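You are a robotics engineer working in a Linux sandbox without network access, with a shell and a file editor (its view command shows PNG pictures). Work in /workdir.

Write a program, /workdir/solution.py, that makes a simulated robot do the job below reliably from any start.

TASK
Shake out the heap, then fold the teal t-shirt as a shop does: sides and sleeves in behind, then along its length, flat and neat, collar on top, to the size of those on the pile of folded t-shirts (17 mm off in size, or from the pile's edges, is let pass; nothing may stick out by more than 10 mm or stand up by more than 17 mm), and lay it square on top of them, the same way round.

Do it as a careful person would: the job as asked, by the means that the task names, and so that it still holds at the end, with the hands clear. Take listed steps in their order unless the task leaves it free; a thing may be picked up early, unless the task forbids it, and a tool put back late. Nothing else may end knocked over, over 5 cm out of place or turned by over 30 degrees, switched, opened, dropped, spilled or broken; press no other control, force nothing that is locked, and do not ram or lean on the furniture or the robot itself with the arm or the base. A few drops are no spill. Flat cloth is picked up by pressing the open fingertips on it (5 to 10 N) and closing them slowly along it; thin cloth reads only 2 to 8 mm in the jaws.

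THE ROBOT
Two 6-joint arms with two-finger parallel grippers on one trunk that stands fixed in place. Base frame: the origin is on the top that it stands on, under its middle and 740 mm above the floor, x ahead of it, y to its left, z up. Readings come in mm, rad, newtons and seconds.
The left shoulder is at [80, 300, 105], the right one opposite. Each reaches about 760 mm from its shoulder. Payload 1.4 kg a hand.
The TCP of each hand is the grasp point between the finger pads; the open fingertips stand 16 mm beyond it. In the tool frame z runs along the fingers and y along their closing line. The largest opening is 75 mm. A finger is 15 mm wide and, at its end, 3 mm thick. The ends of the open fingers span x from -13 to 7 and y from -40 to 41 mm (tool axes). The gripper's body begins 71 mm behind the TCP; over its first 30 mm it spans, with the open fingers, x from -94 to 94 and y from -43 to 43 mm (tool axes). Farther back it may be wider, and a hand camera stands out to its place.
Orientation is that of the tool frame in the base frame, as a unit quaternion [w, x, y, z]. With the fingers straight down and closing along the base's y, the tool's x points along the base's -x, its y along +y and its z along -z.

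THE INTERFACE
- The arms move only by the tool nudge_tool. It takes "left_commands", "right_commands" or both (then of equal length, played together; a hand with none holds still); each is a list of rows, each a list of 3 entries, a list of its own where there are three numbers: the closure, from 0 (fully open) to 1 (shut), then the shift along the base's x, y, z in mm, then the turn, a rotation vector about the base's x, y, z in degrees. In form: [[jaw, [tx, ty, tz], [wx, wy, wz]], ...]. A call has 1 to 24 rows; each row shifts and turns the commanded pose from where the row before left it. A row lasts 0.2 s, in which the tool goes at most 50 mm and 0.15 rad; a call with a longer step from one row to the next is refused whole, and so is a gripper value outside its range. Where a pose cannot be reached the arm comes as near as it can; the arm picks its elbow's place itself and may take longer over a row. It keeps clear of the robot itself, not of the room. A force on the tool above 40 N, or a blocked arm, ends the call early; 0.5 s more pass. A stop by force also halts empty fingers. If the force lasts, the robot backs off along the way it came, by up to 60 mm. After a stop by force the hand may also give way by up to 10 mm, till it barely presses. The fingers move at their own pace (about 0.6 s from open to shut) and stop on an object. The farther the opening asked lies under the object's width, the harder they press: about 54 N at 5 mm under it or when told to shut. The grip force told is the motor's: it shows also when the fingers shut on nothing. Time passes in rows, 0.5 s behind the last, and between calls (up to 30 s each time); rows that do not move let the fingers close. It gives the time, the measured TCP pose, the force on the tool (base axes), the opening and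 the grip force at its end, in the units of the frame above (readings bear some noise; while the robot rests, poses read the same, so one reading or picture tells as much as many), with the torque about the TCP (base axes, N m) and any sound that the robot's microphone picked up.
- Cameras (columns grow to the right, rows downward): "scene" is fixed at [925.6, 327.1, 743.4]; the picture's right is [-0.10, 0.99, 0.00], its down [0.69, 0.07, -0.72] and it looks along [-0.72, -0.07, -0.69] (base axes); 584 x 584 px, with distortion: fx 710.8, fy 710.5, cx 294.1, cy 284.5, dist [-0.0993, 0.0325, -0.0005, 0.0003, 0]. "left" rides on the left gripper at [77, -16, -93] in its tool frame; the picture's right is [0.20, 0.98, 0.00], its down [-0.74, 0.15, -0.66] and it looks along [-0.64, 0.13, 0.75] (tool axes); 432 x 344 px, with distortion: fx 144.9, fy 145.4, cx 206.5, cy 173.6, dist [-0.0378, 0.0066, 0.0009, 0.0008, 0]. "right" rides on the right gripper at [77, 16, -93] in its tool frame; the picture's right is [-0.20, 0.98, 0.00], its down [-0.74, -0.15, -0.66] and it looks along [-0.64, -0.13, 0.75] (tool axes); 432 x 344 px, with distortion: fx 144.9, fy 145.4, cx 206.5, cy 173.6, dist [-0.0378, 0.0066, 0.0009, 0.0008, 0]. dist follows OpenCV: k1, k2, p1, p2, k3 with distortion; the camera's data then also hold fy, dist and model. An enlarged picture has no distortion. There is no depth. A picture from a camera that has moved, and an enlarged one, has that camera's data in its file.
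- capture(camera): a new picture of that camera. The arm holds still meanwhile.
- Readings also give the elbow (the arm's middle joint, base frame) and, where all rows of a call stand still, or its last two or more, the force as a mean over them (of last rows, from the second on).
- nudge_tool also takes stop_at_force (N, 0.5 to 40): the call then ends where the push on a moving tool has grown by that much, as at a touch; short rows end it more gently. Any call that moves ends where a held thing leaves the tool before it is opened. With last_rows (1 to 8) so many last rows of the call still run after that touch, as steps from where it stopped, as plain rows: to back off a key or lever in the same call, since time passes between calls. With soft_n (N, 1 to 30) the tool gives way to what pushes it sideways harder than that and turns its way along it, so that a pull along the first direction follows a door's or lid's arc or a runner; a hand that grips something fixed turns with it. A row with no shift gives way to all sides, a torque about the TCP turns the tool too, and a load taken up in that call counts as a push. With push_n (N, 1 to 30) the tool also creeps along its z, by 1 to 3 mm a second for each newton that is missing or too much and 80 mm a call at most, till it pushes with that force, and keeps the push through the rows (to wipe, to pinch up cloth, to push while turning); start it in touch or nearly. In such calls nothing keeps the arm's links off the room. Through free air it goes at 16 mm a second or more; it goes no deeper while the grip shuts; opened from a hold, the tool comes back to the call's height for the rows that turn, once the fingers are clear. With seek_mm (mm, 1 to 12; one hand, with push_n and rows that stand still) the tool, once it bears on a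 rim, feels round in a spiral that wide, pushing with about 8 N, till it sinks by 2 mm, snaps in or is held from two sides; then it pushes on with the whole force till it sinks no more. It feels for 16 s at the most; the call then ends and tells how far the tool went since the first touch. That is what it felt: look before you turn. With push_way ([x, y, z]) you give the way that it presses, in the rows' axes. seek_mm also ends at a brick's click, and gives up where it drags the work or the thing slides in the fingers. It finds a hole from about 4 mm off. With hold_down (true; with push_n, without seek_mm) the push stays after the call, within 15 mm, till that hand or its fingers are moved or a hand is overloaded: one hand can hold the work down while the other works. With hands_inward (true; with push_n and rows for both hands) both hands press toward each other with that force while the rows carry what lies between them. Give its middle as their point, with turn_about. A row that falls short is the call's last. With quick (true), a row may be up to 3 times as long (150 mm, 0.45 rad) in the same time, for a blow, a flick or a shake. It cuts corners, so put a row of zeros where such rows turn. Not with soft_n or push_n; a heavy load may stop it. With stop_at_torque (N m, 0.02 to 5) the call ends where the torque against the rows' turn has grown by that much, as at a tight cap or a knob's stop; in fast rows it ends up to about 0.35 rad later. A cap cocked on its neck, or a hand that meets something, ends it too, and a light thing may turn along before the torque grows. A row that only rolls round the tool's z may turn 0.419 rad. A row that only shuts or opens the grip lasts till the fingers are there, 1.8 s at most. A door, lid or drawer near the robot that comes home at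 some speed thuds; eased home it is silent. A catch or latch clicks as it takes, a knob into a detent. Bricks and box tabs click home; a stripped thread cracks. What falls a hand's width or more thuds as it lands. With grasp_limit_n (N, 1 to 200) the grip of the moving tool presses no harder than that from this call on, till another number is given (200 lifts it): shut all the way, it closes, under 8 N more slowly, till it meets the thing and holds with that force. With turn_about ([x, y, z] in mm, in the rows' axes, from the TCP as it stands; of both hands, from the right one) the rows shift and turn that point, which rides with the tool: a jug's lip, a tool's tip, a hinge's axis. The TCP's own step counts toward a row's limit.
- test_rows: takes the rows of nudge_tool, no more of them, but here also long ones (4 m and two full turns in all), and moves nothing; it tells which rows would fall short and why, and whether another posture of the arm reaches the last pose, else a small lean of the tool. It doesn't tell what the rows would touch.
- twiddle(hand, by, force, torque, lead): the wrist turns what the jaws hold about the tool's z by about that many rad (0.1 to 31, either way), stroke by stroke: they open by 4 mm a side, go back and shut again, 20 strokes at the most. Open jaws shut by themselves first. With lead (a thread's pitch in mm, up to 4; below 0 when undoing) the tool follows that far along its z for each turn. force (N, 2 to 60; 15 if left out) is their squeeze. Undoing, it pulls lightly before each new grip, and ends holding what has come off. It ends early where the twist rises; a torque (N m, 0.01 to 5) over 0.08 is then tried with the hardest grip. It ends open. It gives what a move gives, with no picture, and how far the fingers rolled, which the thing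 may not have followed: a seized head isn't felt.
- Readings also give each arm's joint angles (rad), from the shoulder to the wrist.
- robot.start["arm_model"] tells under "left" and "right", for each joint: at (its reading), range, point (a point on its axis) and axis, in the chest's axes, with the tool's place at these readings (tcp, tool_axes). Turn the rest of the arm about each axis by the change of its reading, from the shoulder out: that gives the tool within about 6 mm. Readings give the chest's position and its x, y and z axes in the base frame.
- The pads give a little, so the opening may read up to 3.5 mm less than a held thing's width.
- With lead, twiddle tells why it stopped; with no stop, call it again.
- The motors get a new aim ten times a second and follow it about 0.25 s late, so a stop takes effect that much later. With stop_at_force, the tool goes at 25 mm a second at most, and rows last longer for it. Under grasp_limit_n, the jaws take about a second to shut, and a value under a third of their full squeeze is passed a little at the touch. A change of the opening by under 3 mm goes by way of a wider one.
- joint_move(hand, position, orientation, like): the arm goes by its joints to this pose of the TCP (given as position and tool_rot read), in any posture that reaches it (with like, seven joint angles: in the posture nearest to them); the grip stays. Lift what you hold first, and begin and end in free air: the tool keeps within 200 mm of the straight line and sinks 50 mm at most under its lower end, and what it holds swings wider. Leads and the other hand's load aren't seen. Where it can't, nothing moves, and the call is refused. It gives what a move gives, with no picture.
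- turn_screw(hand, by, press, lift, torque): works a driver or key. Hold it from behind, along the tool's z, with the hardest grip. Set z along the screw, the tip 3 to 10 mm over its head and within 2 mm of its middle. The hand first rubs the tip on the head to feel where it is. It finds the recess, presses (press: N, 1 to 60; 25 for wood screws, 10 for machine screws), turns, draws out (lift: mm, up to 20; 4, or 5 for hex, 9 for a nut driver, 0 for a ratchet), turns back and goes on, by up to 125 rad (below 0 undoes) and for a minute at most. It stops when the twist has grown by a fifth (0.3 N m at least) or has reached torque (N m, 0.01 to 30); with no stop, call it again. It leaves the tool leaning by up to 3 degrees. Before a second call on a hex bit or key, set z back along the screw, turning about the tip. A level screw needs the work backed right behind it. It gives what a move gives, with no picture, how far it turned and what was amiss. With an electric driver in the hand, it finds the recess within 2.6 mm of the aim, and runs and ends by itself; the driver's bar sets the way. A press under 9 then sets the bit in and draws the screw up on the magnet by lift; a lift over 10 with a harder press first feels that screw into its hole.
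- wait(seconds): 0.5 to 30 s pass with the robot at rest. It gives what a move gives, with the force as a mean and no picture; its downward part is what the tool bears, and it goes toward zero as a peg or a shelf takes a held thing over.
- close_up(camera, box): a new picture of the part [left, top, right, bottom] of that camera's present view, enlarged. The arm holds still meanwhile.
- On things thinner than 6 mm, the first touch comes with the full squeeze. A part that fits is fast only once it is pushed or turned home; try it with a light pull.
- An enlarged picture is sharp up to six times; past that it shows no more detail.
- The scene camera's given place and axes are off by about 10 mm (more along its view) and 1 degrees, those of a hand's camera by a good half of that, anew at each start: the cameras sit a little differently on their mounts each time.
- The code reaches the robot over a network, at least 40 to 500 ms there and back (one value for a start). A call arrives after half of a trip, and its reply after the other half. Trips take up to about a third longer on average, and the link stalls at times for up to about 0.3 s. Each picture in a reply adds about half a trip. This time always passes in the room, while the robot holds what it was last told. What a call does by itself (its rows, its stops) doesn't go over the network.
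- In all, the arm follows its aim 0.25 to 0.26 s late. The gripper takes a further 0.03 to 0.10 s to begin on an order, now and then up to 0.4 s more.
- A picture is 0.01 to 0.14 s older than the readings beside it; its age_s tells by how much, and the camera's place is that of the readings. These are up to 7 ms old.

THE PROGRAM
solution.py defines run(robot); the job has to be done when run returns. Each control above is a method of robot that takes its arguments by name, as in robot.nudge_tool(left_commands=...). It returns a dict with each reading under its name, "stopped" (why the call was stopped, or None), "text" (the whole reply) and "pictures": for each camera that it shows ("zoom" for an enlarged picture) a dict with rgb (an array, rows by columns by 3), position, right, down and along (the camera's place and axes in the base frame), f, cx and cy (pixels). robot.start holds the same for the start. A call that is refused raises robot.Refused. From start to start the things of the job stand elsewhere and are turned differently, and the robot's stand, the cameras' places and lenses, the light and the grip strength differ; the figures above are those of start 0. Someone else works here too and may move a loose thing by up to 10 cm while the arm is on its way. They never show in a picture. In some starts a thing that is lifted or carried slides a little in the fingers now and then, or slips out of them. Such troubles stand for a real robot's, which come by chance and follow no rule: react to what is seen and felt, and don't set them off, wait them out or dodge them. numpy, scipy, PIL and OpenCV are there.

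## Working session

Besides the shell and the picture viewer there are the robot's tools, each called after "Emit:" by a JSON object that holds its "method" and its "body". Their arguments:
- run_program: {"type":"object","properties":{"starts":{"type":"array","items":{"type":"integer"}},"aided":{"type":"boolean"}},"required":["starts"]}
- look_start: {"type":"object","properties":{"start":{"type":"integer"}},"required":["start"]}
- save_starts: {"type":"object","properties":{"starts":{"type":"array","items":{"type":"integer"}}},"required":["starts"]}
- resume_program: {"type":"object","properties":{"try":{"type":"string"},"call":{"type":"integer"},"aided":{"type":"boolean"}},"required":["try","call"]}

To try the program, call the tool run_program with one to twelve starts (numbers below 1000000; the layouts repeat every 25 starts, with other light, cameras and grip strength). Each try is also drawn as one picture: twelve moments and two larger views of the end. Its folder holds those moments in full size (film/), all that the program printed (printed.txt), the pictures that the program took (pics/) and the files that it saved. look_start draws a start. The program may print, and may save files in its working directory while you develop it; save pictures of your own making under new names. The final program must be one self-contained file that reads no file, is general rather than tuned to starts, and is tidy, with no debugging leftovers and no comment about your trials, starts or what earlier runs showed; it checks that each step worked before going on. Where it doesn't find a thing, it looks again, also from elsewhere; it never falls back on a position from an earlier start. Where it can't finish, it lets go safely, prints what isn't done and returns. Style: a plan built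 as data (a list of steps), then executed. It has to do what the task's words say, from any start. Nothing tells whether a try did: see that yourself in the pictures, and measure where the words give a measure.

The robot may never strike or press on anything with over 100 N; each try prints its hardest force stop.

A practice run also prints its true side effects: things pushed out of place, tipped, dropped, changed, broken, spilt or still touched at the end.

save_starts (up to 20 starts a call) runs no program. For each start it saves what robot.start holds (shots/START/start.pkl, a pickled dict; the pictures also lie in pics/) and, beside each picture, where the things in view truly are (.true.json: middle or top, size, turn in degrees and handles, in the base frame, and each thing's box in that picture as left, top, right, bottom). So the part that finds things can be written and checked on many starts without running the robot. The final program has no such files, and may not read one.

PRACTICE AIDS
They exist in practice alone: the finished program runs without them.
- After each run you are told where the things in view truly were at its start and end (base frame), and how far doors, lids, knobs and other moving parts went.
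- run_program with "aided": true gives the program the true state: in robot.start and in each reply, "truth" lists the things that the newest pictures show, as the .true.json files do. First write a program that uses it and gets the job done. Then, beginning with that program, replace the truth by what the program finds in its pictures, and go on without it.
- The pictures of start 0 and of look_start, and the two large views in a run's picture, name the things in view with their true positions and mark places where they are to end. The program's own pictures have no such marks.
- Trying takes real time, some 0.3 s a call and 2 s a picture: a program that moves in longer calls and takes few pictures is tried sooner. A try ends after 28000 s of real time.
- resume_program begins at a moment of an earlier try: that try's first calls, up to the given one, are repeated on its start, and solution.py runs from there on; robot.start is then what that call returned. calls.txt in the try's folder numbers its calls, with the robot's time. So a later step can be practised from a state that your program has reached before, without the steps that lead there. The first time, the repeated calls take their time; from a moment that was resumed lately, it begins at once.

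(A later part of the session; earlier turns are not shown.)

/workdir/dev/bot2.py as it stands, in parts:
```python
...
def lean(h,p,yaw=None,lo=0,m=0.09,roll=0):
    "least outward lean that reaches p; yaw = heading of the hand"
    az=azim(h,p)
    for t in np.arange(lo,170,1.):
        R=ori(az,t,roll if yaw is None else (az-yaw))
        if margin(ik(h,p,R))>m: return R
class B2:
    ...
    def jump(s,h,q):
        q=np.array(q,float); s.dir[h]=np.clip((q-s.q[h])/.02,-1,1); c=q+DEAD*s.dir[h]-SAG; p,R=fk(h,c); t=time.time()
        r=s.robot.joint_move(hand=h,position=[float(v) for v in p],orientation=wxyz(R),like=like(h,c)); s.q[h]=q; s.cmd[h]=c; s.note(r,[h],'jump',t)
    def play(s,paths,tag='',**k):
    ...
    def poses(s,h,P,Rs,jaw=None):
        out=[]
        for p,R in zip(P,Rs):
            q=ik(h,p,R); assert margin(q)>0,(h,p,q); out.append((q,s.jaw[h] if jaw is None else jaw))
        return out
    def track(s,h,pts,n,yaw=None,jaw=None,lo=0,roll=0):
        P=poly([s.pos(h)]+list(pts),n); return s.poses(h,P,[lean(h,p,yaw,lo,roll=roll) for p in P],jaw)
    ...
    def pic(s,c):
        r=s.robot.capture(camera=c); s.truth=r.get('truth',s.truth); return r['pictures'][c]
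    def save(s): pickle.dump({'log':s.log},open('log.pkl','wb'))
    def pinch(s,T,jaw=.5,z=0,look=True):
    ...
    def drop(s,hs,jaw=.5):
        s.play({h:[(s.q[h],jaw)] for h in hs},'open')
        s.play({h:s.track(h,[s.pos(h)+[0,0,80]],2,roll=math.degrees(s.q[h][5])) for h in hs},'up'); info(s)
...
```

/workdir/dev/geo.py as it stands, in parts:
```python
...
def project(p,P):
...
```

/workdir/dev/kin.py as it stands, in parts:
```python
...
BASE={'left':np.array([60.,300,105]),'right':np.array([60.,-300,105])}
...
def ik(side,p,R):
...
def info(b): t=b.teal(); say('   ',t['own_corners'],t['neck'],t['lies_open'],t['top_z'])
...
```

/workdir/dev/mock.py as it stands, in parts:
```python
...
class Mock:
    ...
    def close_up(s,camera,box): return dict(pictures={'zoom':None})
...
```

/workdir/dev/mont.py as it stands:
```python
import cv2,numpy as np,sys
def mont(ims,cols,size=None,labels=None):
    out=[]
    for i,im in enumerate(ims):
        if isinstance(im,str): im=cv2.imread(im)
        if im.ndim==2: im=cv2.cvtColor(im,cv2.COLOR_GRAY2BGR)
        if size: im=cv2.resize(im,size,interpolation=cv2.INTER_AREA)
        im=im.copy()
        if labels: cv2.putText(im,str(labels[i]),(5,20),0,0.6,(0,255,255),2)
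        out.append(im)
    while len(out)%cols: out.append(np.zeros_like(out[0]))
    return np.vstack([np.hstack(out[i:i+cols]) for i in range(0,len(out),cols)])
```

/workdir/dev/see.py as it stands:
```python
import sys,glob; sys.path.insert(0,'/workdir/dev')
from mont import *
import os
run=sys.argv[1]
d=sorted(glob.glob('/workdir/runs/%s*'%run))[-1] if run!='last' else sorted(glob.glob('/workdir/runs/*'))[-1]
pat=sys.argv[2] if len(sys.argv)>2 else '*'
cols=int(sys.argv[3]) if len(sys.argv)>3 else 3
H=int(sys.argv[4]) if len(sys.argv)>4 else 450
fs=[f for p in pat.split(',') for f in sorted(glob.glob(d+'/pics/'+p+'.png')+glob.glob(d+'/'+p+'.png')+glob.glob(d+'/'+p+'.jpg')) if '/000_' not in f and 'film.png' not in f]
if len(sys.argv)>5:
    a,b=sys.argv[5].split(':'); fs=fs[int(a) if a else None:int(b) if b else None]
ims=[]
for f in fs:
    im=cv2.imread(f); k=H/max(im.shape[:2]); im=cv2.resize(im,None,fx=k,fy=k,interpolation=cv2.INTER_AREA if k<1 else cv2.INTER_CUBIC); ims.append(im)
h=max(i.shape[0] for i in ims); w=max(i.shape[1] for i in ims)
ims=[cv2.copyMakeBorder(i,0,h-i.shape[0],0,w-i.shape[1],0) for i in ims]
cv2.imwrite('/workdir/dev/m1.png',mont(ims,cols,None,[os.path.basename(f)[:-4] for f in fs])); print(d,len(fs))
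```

```bash
cd /workdir; d=$(ls -d runs/* | tail -1); cat $d/log.txt; tail -1 $d/calls.txt; python3 dev/see.py last '*zoom' 2 700 -2:
```

```text
out t=162.4 real=15 | l [586 350 430] e[ -4 -7 -10] q[-11 -40 83 -11 -5 -33] F[1 0 1] op 4.6 | r [601 66 421] e[ 11 6 -19] q[ 4 147 -250 158 20 -22] F[-1 0 -0] op 3.0  
    [[589.0, 354.0, 428.0], [610.0, 74.0, 404.0], [637.0, 96.0, 72.0], [608.0, 403.0, 129.0]] [636.0, 269.0, 33.0] 0.16 455.0
lay t=167.5 real=31 | l [209 353 23] e[-6 -4 1] q[ -4 -13 7 25 18 31] F[ 2 -1 0] op 4.6 | r [218 71 26] e[ 3 11 4] q[ 3 29 -61 26 -4 40] F[0 2 2] op 3.1  
    [[204.0, 352.0, 13.0], [223.0, 62.0, 9.0], [546.0, 51.0, 1.0], [514.0, 376.0, 1.0]] [603.0, 223.0, 8.0] 0.9 32.0
open t=169.0 real=8 | l [214 356 22] e[-1 -1 -0] q[ 1 -16 11 -3 12 40] F[ 2 1 -0] op 37.4 | r [217 70 26] e[ 2 10 4] q[ 7 22 -52 26 2 49] F[2 2 3] op 37.0  
up t=170.5 real=7 | l [218 356 103] e[ 3 -1 1] q[ 6 -15 -1 -10 11 -25] F[-0 -1 -2] op 37.4 | r [220 64 104] e[5 4 2] q[ 2 20 -44 15 10 -22] F[ 0 -0 -1] op 37.2  
    [[205.0, 358.0, 2.0], [219.0, 60.0, 2.0], [546.0, 51.0, 1.0], [514.0, 376.0, 1.0]] [603.0, 223.0, 8.0] 0.89 32.0
jump t=172.2 real=2 | r [ 341 -359 359] e[-4 -1 6] q[ -2 -16 -6 4 5 -3] F[1 0 2] op 37.2  
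jump t=173.9 real=2 | l [346 168 438] e[-2 -1 5] q[ -6 -4 -10 -11 -2 49] F[-2 0 -2] op 37.4  
{'name': 'teal t-shirt', 'centre': [432.0, 222.0, 6.0], 'corners': [[580.0, 37.0, 13.0], [567.0, 404.0, 16.0], [202.0, 356.0, 13.0], [221.0, 57.0, 13.0]], 'top_z': 32.0, 'own_corners': [[205.0, 358.0, 2.0], [219.0, 60.0, 2.0], [546.0, 51.0, 1.0], [514.0, 376.0, 1.0]], 'lies_open': 0.89, 'neck': [603.0, 223.0, 8.0]}
87 175.2 s close_up
/workdir/runs/013_start8 2
```

View /workdir/dev/m1.png

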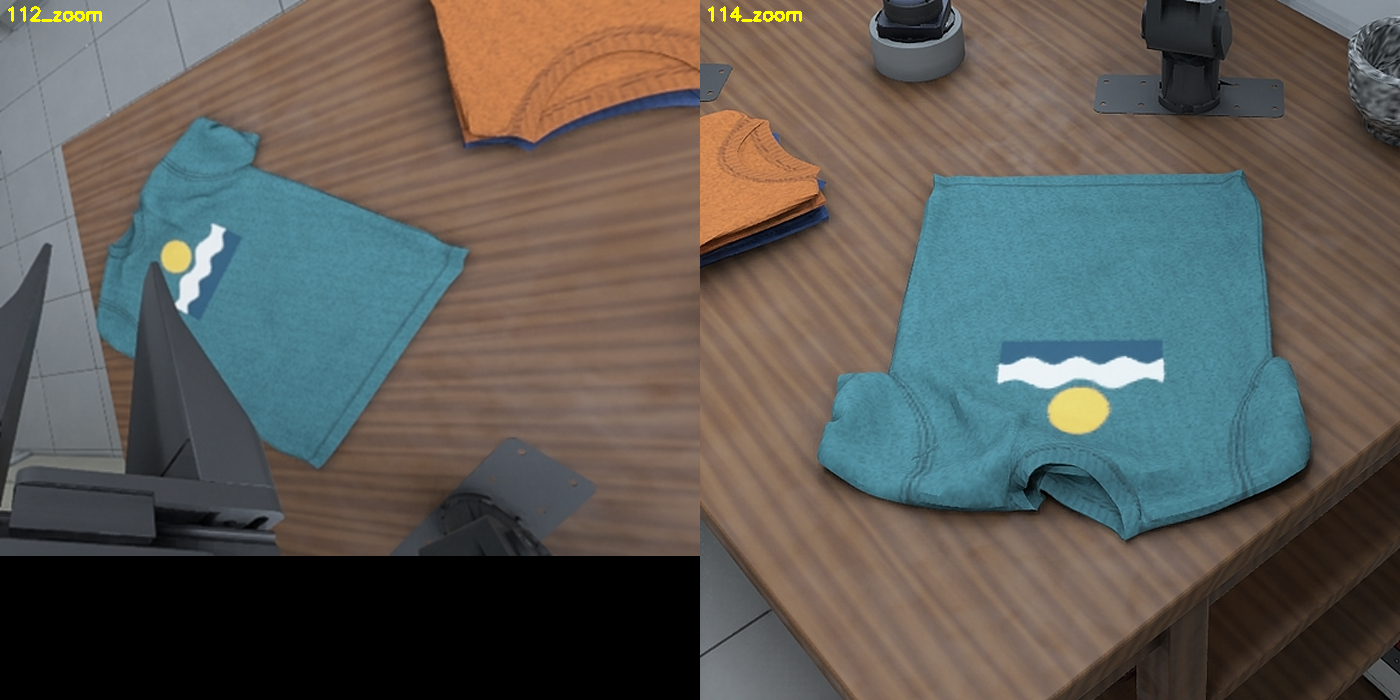

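```bash
cd /workdir; cat >> dev/bot2.py <<'E'
def look(b,P=None):
    P=P or [[x,y,0] for x in(170,620) for y in(-40,460)]
    from geo import project
    d=pickle.load(open('/workdir/shots/8/start.pkl','rb'))['pictures']['scene']; uv=project(d,np.array(P,float)); lo=uv.min(0); hi=uv.max(0)
    r=b.robot.close_up(camera='scene',box=[int(max(0,lo[0])),int(lo[1]),int(hi[0]),int(hi[1])]); b.truth=r.get('truth',b.truth); info(b)
def arc(g,e,H,z0,z1,n):
    t=np.linspace(0,np.pi,n+1)[1:]; u=(1-np.cos(t))/2
    return [[*(g[:2]+(e[:2]-g[:2])*a),z0+(z1-z0)*a+H*np.sin(x)] for a,x in zip(u,t)]
def fold1(b,h,g,e,yaw=None,z=0,z1=28):
    b.pinch({h:(g,yaw)},z=z,look=False)
    d=np.linalg.norm(e[:2]-g[:2]); P=arc(g,e,0.33*d,b.floor[h],z1,int(d/20)+3)
    b.play({h:b.poses(h,P,[lean(h,p,yaw) for p in P])},'fold'); b.drop([h])
E
cat > solution.py <<'E'
import sys,os; sys.path.insert(0,'/workdir/dev')
from bot2 import *
def run(robot):
    b=B2(robot)
    q={'left':np.array([575,345]),'right':np.array([578,85])}
    for h in BASE:
        p=np.r_[q[h],120]; b.jump(h,ik(h,p,lean(h,p)))
    b.pinch({h:(q[h],None) for h in BASE})
    if min(b.last[h+'_opening'] for h in BASE)<1: b.save(); return
    Y={'left':345,'right':85}
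    b.play({h:b.track(h,[[460,Y[h],250],[480,Y[h],440],[590,Y[h],440]],16) for h in BASE},'lift'); b.pic('scene'); info(b)
    b.play({h:b.track(h,[[590,Y[h],390],[280,Y[h],60],[225,Y[h],22]],20) for h in BASE},'lay'); info(b)
    b.drop(BASE)
    b.jump('right',[-0.2,-0.2,1.2,1.3,0,0]); b.jump('left',[0.6,-0.15,1.0,1.44,0,0]); look(b)
    b.save()
E
python3 dev/mock.py 013
```

```text
    [[205.0, 358.0, 2.0], [219.0, 60.0, 2.0], [546.0, 51.0, 
mock ok
```

Emit:
{"method": "resume_program", "body": {"try": "013_start8", "call": 87, "aided": true}}

```text
start 8: the program crashed; ended at 182 s after 6 calls; force stops 1, the hardest at 40 N; side effects: tee is still touched; picture: runs/014_start8/film.png
truly, at the start (base frame, mm): teal t-shirt middle [490.0, 146.0, 32.0], its own corners (two of the hem, then the upper outer ends) [[430.0, 198.0, 1.0], [488.0, 154.0, 1.0], [455.0, 42.0, 1.0], [505.0, 239.0, 1.0]], the middle of its top edge [533.0, 71.0, 5.0], 20% lying open; folded orange t-shirt middle [278.0, -161.0, 31.0], turned 44.0 degrees; folded blue t-shirt middle [270.0, -155.0, 10.0], turned 42.0 degrees; lid middle [212.0, 622.0, 126.0], turned 45.0 degrees; pickle crock middle [212.0, 622.0, 61.0], turned 45.0 degrees; stone mortar middle [99.0, 523.0, 45.0], turned 45.0 degrees
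truly, at the end (base frame, mm): teal t-shirt middle [433.0, 222.0, 6.0], its own corners (two of the hem, then the upper outer ends) [[205.0, 358.0, 2.0], [222.0, 55.0, 3.0], [547.0, 51.0, 1.0], [513.0, 376.0, 1.0]], the middle of its top edge [604.0, 224.0, 4.0], 90% lying open; folded orange t-shirt middle [278.0, -161.0, 31.0], turned 44.0 degrees; folded blue t-shirt middle [270.0, -155.0, 10.0], turned 42.0 degrees; pickle crock middle [212.0, 622.0, 61.0], turned 45.0 degrees
stopped
```

```bash
cd /workdir; d=$(ls -d runs/* | tail -1); cat $d/log.txt; tail -1 $d/calls.txt; python3 dev/see.py last '*' 2 584 -4:
```

```text
jump t=176.9 real=2 | l [572 349 112] e[-3 4 -8] q[ 11 -1 31 -7 -3 -51] F[-2 0 -1] op 37.6  
jump t=178.7 real=3 | r [560 99 109] e[-18 14 -11] q[29 -4 28 14 -5 37] F[-5 -3 -2] op 37.1  
hover t=180.1 real=2 | l [578 354 68] e[ 3 10 3] q[ 12 -3 -4 -11 -7 37] F[-3 -0 -1] op 37.6 | r [574 96 60] e[-4 11 -5] q[ 12 20 -18 -6 -7 38] F[-4 -4 -2] op 37.1  
down t=182.2 real=5 | l [568 353 24] e[-7 8 19] q[ 12 -18 -40 78 -7 37] F[-5 -0 -2] op 37.6 | r [575 99 30] e[-3 14 25] q[ 15 -2 -77 57 -9 44] F[-4 -3 -1] op 37.1 stopped in row 2 (left hand): the force on the tool passed its limit at 40 N (the readings are from after the stop); the commanded pose is now the measured one ['stopped in row 2 (left hand): the force on the tool passed its limit at 40 N (the readings are from after the stop); the commanded pose is now the measured one']
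93 182.2 s nudge_tool
/workdir/runs/014_start8 3
```

View /workdir/dev/m1.png

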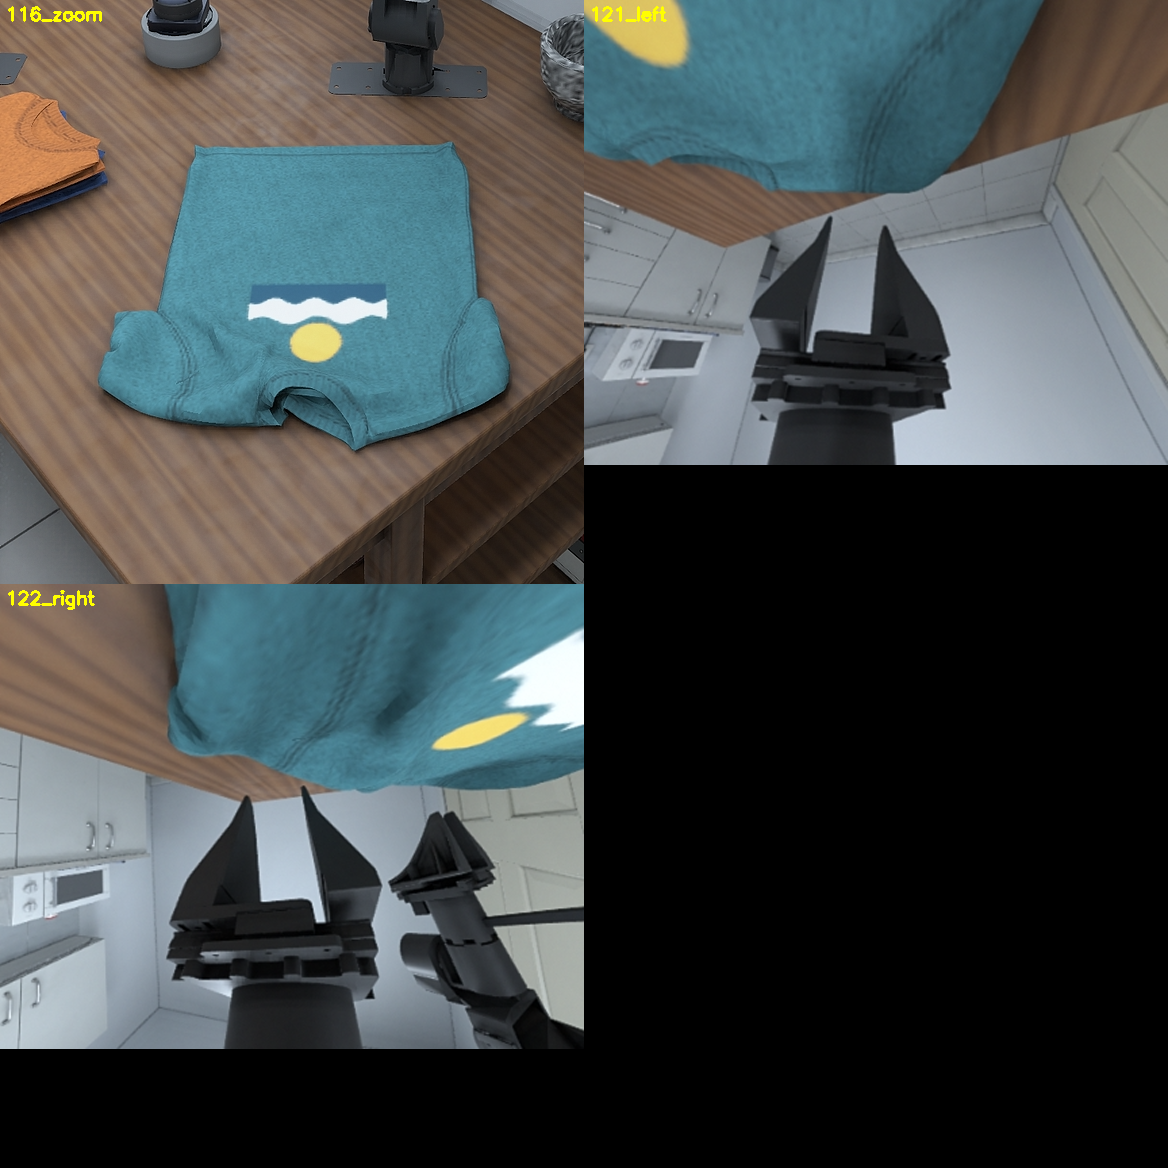

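```bash
cd /workdir; ls; ls dev runs; cat dev/kin.py; cat dev/bot2.py; cat solution.py
```

```text
dev
pics
runs
shots
solution.py
start0
dev:
__pycache__
bot2.py
geo.py
jerr.py
kin.py
m1.png
manh.py
mock.py
mont.py
see.py
survey_search.py
t1.py

runs:
003_start24
004_start8
005_start8
006_start1
006_start12
006_start24
006_start8
007_start8
008_start8
009_start8
010_start8
011_start8
012_start8
013_start8
014_start8
import numpy as np, math, time, pickle
from scipy.spatial.transform import Rotation as Rot
R0=np.diag([-1.,1,-1])
def rz(a): c,s=math.cos(a),math.sin(a); return np.array([[c,-s,0],[s,c,0],[0,0,1.]])
def ry(a): c,s=math.cos(a),math.sin(a); return np.array([[c,0,s],[0,1,0],[-s,0,c]])
def rx(a): c,s=math.cos(a),math.sin(a); return np.array([[1,0,0],[0,c,-s],[0,s,c]])
def ori(yaw,tilt,roll=0): return rz(math.radians(yaw))@ry(-math.radians(tilt))@R0@rz(math.radians(roll))
def quat(q): return Rot.from_quat([q[1],q[2],q[3],q[0]]).as_matrix()
L1,L2,L3,LT,OFF,BEND=264.0,252.25,74.0,166.0,44.5,0.2403
LO=np.array([-2.58,-0.52,0.035,-1.536,-1.535,-2.059]); HI=np.array([2.58,2.059,3.054,1.536,1.535,2.059])
BASE={'left':np.array([60.,300,105]),'right':np.array([60.,-300,105])}
def fk(side,q,links=False):
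    A=rz(q[0]); b=BASE[side]
    s=b+A@[20,0,0]; e=s+A@ry(q[1])@[0,0,L1]; w=e+A@ry(q[1]+q[2]-BEND)@[0,0,L2]
    B=A@ry(q[1]+q[2]+q[3]); c=w+B@[0,0,L3]
    R=B@rx(q[4])@rz(q[5]); p=c+R@[OFF,0,LT]
    return (p,R,[s,e,w,c]) if links else (p,R)
def ik(side,p,R):
    c=np.asarray(p,float)-R@[OFF,0,LT]-BASE[side]
    q0=math.atan2(c[1],c[0]); M=rz(-q0)@R
    phi=math.atan2(M[0,2],M[2,2])
    if phi<-0.8: phi+=2*math.pi
    N=ry(-phi)@M
    q4=math.atan2(-N[1,2],N[2,2]); q5=math.atan2(-N[0,1],N[0,0])
    r=math.hypot(c[0],c[1])-20-L3*math.sin(phi); z=c[2]-L3*math.cos(phi)
    d=math.hypot(r,z); k=(d*d-L1*L1-L2*L2)/(2*L1*L2)
    if abs(k)>1: return None
    g=math.acos(k); q1=math.atan2(r,z)-math.atan2(L2*math.sin(g),L1+L2*math.cos(g))
    return np.array([q0,q1,g+BEND,phi-q1-g-BEND,q4,q5])
def margin(q):
    if q is None: return -1
    return min((q-LO).min(),(HI-q).min(),q[2]-BEND-0.2)
def joints(side,r):
    a=r[side+'_joint angles']; s=-1 if side=='left' else 1
    return np.array([s*a[0],a[1],a[3],a[4],s*(a[5]-math.pi/2),s*a[6]])
def say(*a):
    with open('log.txt','a') as f: print(*a,file=f)
class Bot:
    def __init__(s,robot,cmd=None):
        s.robot=robot; s.last=robot.start; s.log=[]; s.truth=robot.start.get('truth')
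        if 'left_position' not in s.last: s.last=robot.wait(seconds=0.5)
        s.cmd=cmd or {h:s.read(h) for h in BASE}
        s.jaw={h:0.0 if s.last[h+'_opening']>60 else 1.0 for h in BASE}
    def read(s,h): return np.array(s.last[h+'_position']),quat(s.last[h+'_tool_rot'])
    def teal(s):
        for t in s.truth or []:
            if 'teal' in t['name']: return t
    def play(s,paths,tag='',**k):
        "paths: hand -> list of (p,R,jaw)"
        n=max(len(v) for v in paths.values())
        for a in range(0,n,24):
            args={}
            for h,v in paths.items():
                v=(list(v)+[v[-1]]*n)[:n][a:a+24]; rows=[]; p0,Ra=s.cmd[h]
                for p,R,j in v:
                    rows.append([float(j),[float(x) for x in p-p0],[float(x) for x in Rot.from_matrix(R@Ra.T).as_rotvec(degrees=True)]]); p0,Ra=p,R
                args[h+'_commands']=rows; s.cmd[h]=(np.array(p0,float),Ra); s.jaw[h]=j
            t=time.time(); r=s.robot.nudge_tool(**args,**k); s.last=r; s.truth=r.get('truth',s.truth)
            extra=[l for l in r['text'].split('\n') if not any(l.startswith(x) for x in('left_','right_','time_s','chest','left joints','right joints'))]
            msg=f"{tag} t={r['time_s']} real={time.time()-t:.1f}"
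            for h in paths:
                p,R=s.read(h); msg+=f" | {h} {p} err {(p-s.cmd[h][0]).round(1)} {Rot.from_matrix(R@s.cmd[h][1].T).as_rotvec(degrees=True).round(1)} F {r[h+'_force']} op {r[h+'_opening']}"
            say(msg,r['stopped'] or '',extra or '')
            s.log.append({x:y for x,y in r.items() if x!='pictures'}|{'cmd':dict(s.cmd),'tag':tag})
            if r['stopped'] or 'out of reach' in r['text'] or 'push_n' in k:
                for h in paths: s.cmd[h]=s.read(h)
                if r['stopped']: break
        return r
    def line(s,h,p,R=None,jaw=None,step=40,n=None,start=None):
        p0,Ra=start or s.cmd[h]; R=Ra if R is None else R; p=np.array(p,float); jaw=s.jaw[h] if jaw is None else jaw
        w=Rot.from_matrix(R@Ra.T).as_rotvec()
        n=n or max(1,math.ceil(np.linalg.norm(p-p0)/step),math.ceil(np.linalg.norm(w)/0.14))
        out=[(p0+(p-p0)*t,Rot.from_rotvec(w*t).as_matrix()@Ra,jaw) for t in np.arange(1,n+1)/n]
        m=min(margin(ik(h,a,b)) for a,b,_ in out)
        if m<0: print('!!! line out of reach',h,p,m)
        return out
    def jline(s,h,p,R,jaw=None,step=45):
        jaw=s.jaw[h] if jaw is None else jaw
        qa=ik(h,*s.cmd[h]); qb=ik(h,p,R); assert margin(qb)>0,(h,p,qb)
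        n=1
        while True:
            P=[fk(h,qa+(qb-qa)*t) for t in np.arange(n+1)/n]
            if all(np.linalg.norm(b[0]-a[0])<step and Rot.from_matrix(b[1]@a[1].T).magnitude()<0.145 for a,b in zip(P,P[1:])): return [(a,b,jaw) for a,b in P[1:]]
            n+=1
    def go(s,h,p,R=None,jaw=None,step=40,n=None,**k): return s.play({h:s.line(h,p,R,jaw,step,n)},'go',**k)
    def jgo(s,h,p,R,jaw=None,**k): return s.play({h:s.jline(h,p,R,jaw)},'jgo',**k)
    def grip(s,h,j,**k): return s.play({h:[(*s.cmd[h],j)]},'grip',**k)
    def pic(s,c):
        r=s.robot.capture(camera=c); s.truth=r.get('truth',s.truth); return r['pictures'][c]
    def save(s): pickle.dump({'log':s.log,'cmd':s.cmd},open('log.pkl','wb'))
def azim(h,p): d=np.asarray(p)[:2]-BASE[h][:2]; return math.degrees(math.atan2(d[1],d[0]))
def radial(h,p,lo=0,m=0.06,roll=0):
    for t in range(lo,170,2):
        R=ori(azim(h,p),t,roll)
        if margin(ik(h,p,R))>m: return R

SV={'left':[0.1,-0.21,1.16,1.44,0.2,-1.95],'right':[1.1,0.08,0.7,1.44,0.3,-1.95]}
PARK={'left':[0.3,-0.4,1.3,1.3,0,0],'right':[-0.2,-0.4,1.3,1.3,0,0]}
def J(b,h,q,**k): return b.jgo(h,*fk(h,np.array(q)),**k)
def info(b): t=b.teal(); say('   ',t['own_corners'],t['neck'],t['lies_open'],t['top_z'])
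def via(b,h,pts,step=40,jaw=None):
    out=[]; st=b.cmd[h]
    for p in pts:
        if not isinstance(p,tuple): p=(np.array(p,float),radial(h,p))
        a=b.jline(h,*p,jaw=jaw,step=step) if 0 else b.line(h,p[0],p[1],jaw,step,start=st); out+=a; st=a[-1][:2]
    return out
def track(b,h,P,jaw=None,lo=0):
    jaw=b.jaw[h] if jaw is None else jaw
    out=[]
    for p in P:
        p=np.array(p,float)
        for t in np.arange(lo,170,.5):
            R=ori(azim(h,p),t)
            if margin(ik(h,p,R))>0.07: break
        out.append((p,R,jaw))
    return out
def poly(pts,n):
    pts=np.array(pts,float); d=np.r_[0,np.cumsum(np.linalg.norm(np.diff(pts,axis=0),axis=1))]
    t=np.linspace(0,d[-1],n+1)[1:]; return np.stack([np.interp(t,d,pts[:,i]) for i in range(3)],1)
def pinch(b,h,q,R=None,jaw=0,look=True):
    p=np.array([q[0],q[1],70.]); R=radial(h,p,0) if R is None else R; b.jgo(h,p,R,jaw=jaw)
    if look: b.pic(h)
    b.go(h,[q[0],q[1],20],R)
    b.play({h:[(*b.cmd[h],j) for j in(jaw,1)]},'pinch',push_n=6,push_way=[0,0,-1])
def zoom(b,c,P,pad=10):
    from geo import project
    d=b.pic(c); uv=project(d,np.array(P,float)); lo=uv.min(0)-pad; hi=uv.max(0)+pad
    H,W=d['rgb'].shape[:2]
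    return b.robot.close_up(camera=c,box=[int(max(0,lo[0])),int(max(0,lo[1])),int(min(W,hi[0])),int(min(H,hi[1]))])['pictures']['zoom']
def both(b,f,tag='both',**k): return b.play({h:f(h) for h in BASE},tag,**k)
def up(b,hs,dz=70): b.play({h:b.line(h,b.cmd[h][0]+[0,0,dz],radial(h,b.cmd[h][0]+[0,0,dz]),n=3) for h in hs},'up')
from kin import *
from geo import project
np.set_printoptions(linewidth=220,suppress=True)
DEAD=np.array([.009,.012,.017,.020,.014,.046]); SAG=np.array([0,-.002,.005,0,0,0])
def wxyz(R): x,y,z,w=Rot.from_matrix(R).as_quat(); return [float(w),float(x),float(y),float(z)]
def like(h,q): s=-1 if h=='left' else 1; return [float(v) for v in(s*q[0],q[1],0,q[2],q[3],s*q[4]+math.pi/2,s*q[5])]
def lean(h,p,yaw=None,lo=0,m=0.09,roll=0):
    "least outward lean that reaches p; yaw = heading of the hand"
    az=azim(h,p)
    for t in np.arange(lo,170,1.):
        R=ori(az,t,roll if yaw is None else (az-yaw))
        if margin(ik(h,p,R))>m: return R
class B2:
    def __init__(s,robot):
        s.robot=robot; s.truth=robot.start.get('truth'); s.last=robot.start; s.log=[]
        if 'left_position' not in s.last: s.last=robot.wait(seconds=.5)
        s.q={h:joints(h,s.last) for h in BASE}; s.cmd={h:s.q[h].copy() for h in BASE}; s.dir={h:np.zeros(6) for h in BASE}
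        s.jaw={h:1.0 if s.last[h+'_gripper_force']>10 else 1-s.last[h+'_opening']/75 for h in BASE}
        s.jaw={h:min(1,max(0,j)) for h,j in s.jaw.items()}
    def teal(s): return next((t for t in s.truth or [] if 'teal' in t['name']),None)
    def pose(s,h): return fk(h,s.q[h])
    def pos(s,h): return fk(h,s.q[h])[0]
    def at(s,h): return np.array(s.last[h+'_position'])
    def note(s,r,hs,tag,t):
        s.last=r; s.truth=r.get('truth',s.truth)
        extra=[l for l in r['text'].split('\n') if not any(l.startswith(x) for x in('left_','right_','time_s','chest','left joints','right joints','hardest','stops so'))]
        msg=f"{tag} t={r['time_s']} real={time.time()-t:.0f}"
        for h in hs: msg+=f" | {h[0]} {s.at(h).round()} e{(s.at(h)-s.pos(h)).round()} q{((joints(h,r)-s.q[h])*1000).round()} F{np.round(r[h+'_force'])} op {r[h+'_opening']}".replace('.]',']').replace('. ',' ').replace('  ',' ').replace('  ',' ')
        say(msg,r['stopped'] or '',extra or '')
        s.log.append({x:y for x,y in r.items() if x!='pictures'}|{'q':dict(s.q),'cmd':dict(s.cmd),'tag':tag})
    def jump(s,h,q):
        q=np.array(q,float); s.dir[h]=np.clip((q-s.q[h])/.02,-1,1); c=q+DEAD*s.dir[h]-SAG; p,R=fk(h,c); t=time.time()
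        r=s.robot.joint_move(hand=h,position=[float(v) for v in p],orientation=wxyz(R),like=like(h,c)); s.q[h]=q; s.cmd[h]=c; s.note(r,[h],'jump',t)
    def play(s,paths,tag='',**k):
        "paths: hand -> list of (q,jaw)"
        n=max(len(v) for v in paths.values()); C={h:[] for h in paths}; lim=(145,.44) if k.get('quick') else (49,.148)
        prev={h:s.cmd[h] for h in paths}
        for i in range(n):
            nxt={}
            for h,v in paths.items():
                q,j=v[min(i,len(v)-1)]; s.dir[h]=np.clip(s.dir[h]+(q-s.q[h])/.008,-1,1); s.q[h]=q; s.jaw[h]=j
                nxt[h]=np.clip(q+DEAD*s.dir[h]-SAG,LO+.01,HI-.01)
            m=1
            def fits(h):
                P=[fk(h,prev[h]+(nxt[h]-prev[h])*u/m) for u in range(m+1)]
                return all(np.linalg.norm(a[0]-b[0])<lim[0] and Rot.from_matrix(b[1]@a[1].T).magnitude()<lim[1] for a,b in zip(P,P[1:]))
            while not all(fits(h) for h in paths): m+=1
            for h in paths: C[h]+=[(prev[h]+(nxt[h]-prev[h])*(u+1)/m,s.jaw[h]) for u in range(m)]
            prev=nxt
        n=len(next(iter(C.values())))
        for a in range(0,n,24):
            args={}
            for h,v in C.items():
                rows=[]; p0,Ra=fk(h,s.cmd[h])
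                for c,j in v[a:a+24]:
                    p,R=fk(h,c); rows.append([float(j),[float(x) for x in p-p0],[float(x) for x in Rot.from_matrix(R@Ra.T).as_rotvec(degrees=True)]]); p0,Ra=p,R; s.cmd[h]=c
                args[h+'_commands']=rows
            t=time.time(); r=s.robot.nudge_tool(**args,**k); s.note(r,paths,tag,t)
            if r['stopped'] or 'out of reach' in r['text']:
                for h in paths: s.q[h]=joints(h,r); s.cmd[h]=s.q[h].copy()
                s.save(); raise SystemExit('stopped')
        return r
    def poses(s,h,P,Rs,jaw=None):
        out=[]
        for p,R in zip(P,Rs):
            q=ik(h,p,R); assert margin(q)>0,(h,p,q); out.append((q,s.jaw[h] if jaw is None else jaw))
        return out
    def track(s,h,pts,n,yaw=None,jaw=None,lo=0,roll=0):
        P=poly([s.pos(h)]+list(pts),n); return s.poses(h,P,[lean(h,p,yaw,lo,roll=roll) for p in P],jaw)
    def shift(s,h,d,n=1,jaw=None):
        p,R=s.pose(h); return s.poses(h,[p+np.array(d)*(i+1)/n for i in range(n)],[R]*n,jaw)
    def to(s,h,p,R,jaw=None): return s.poses(h,[np.array(p,float)],[R],jaw)
    def pic(s,c):
        r=s.robot.capture(camera=c); s.truth=r.get('truth',s.truth); return r['pictures'][c]
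    def save(s): pickle.dump({'log':s.log},open('log.pkl','wb'))
    def pinch(s,T,jaw=.5,z=0,look=True):
        "T: hand -> (xy, yaw)"
        R={}
        for h,(q,yaw) in T.items():
            p=np.array([q[0],q[1],65.+z]); R[h]=lean(h,p,yaw)
        s.play({h:s.to(h,[q[0],q[1],65+z],R[h],jaw) for h,(q,_) in T.items()},'hover')
        if look:
            for h in T: s.pic(h)
        s.play({h:s.shift(h,[0,0,-40],1)+s.shift(h,[0,0,-60],1) for h in T},'down')
        s.floor={h:s.at(h)[2] for h in T}
        s.play({h:[(s.q[h],1)] for h in T},'close'); info(s)
    def drop(s,hs,jaw=.5):
        s.play({h:[(s.q[h],jaw)] for h in hs},'open')
        s.play({h:s.track(h,[s.pos(h)+[0,0,80]],2,roll=math.degrees(s.q[h][5])) for h in hs},'up'); info(s)
    def survey(s,P=None):
        s.jump('right',[-0.2,-0.2,1.2,1.3,0,0]); s.jump('left',[-0.2,-0.15,1.0,1.44,0.18,-1.95])
        P=P or [[x,y,0] for x in(180,620) for y in(-50,450)]
        zoom(s,'left',P); zoom(s,'scene',P); say(s.teal())
def look(b,P=None):
    P=P or [[x,y,0] for x in(170,620) for y in(-40,460)]
    from geo import project
    d=pickle.load(open('/workdir/shots/8/start.pkl','rb'))['pictures']['scene']; uv=project(d,np.array(P,float)); lo=uv.min(0); hi=uv.max(0)
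    r=b.robot.close_up(camera='scene',box=[int(max(0,lo[0])),int(lo[1]),int(hi[0]),int(hi[1])]); b.truth=r.get('truth',b.truth); info(b)
def arc(g,e,H,z0,z1,n):
    t=np.linspace(0,np.pi,n+1)[1:]; u=(1-np.cos(t))/2
    return [[*(g[:2]+(e[:2]-g[:2])*a),z0+(z1-z0)*a+H*np.sin(x)] for a,x in zip(u,t)]
def fold1(b,h,g,e,yaw=None,z=0,z1=28):
    b.pinch({h:(g,yaw)},z=z,look=False)
    d=np.linalg.norm(e[:2]-g[:2]); P=arc(g,e,0.33*d,b.floor[h],z1,int(d/20)+3)
    b.play({h:b.poses(h,P,[lean(h,p,yaw) for p in P])},'fold'); b.drop([h])
import sys,os; sys.path.insert(0,'/workdir/dev')
from bot2 import *
def run(robot):
    b=B2(robot)
    q={'left':np.array([575,345]),'right':np.array([578,85])}
    for h in BASE:
        p=np.r_[q[h],120]; b.jump(h,ik(h,p,lean(h,p)))
    b.pinch({h:(q[h],None) for h in BASE})
    if min(b.last[h+'_opening'] for h in BASE)<1: b.save(); return
    Y={'left':345,'right':85}
    b.play({h:b.track(h,[[460,Y[h],250],[480,Y[h],440],[590,Y[h],440]],16) for h in BASE},'lift'); b.pic('scene'); info(b)
    b.play({h:b.track(h,[[590,Y[h],390],[280,Y[h],60],[225,Y[h],22]],20) for h in BASE},'lay'); info(b)
    b.drop(BASE)
    b.jump('right',[-0.2,-0.2,1.2,1.3,0,0]); b.jump('left',[0.6,-0.15,1.0,1.44,0,0]); look(b)
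    b.save()
```

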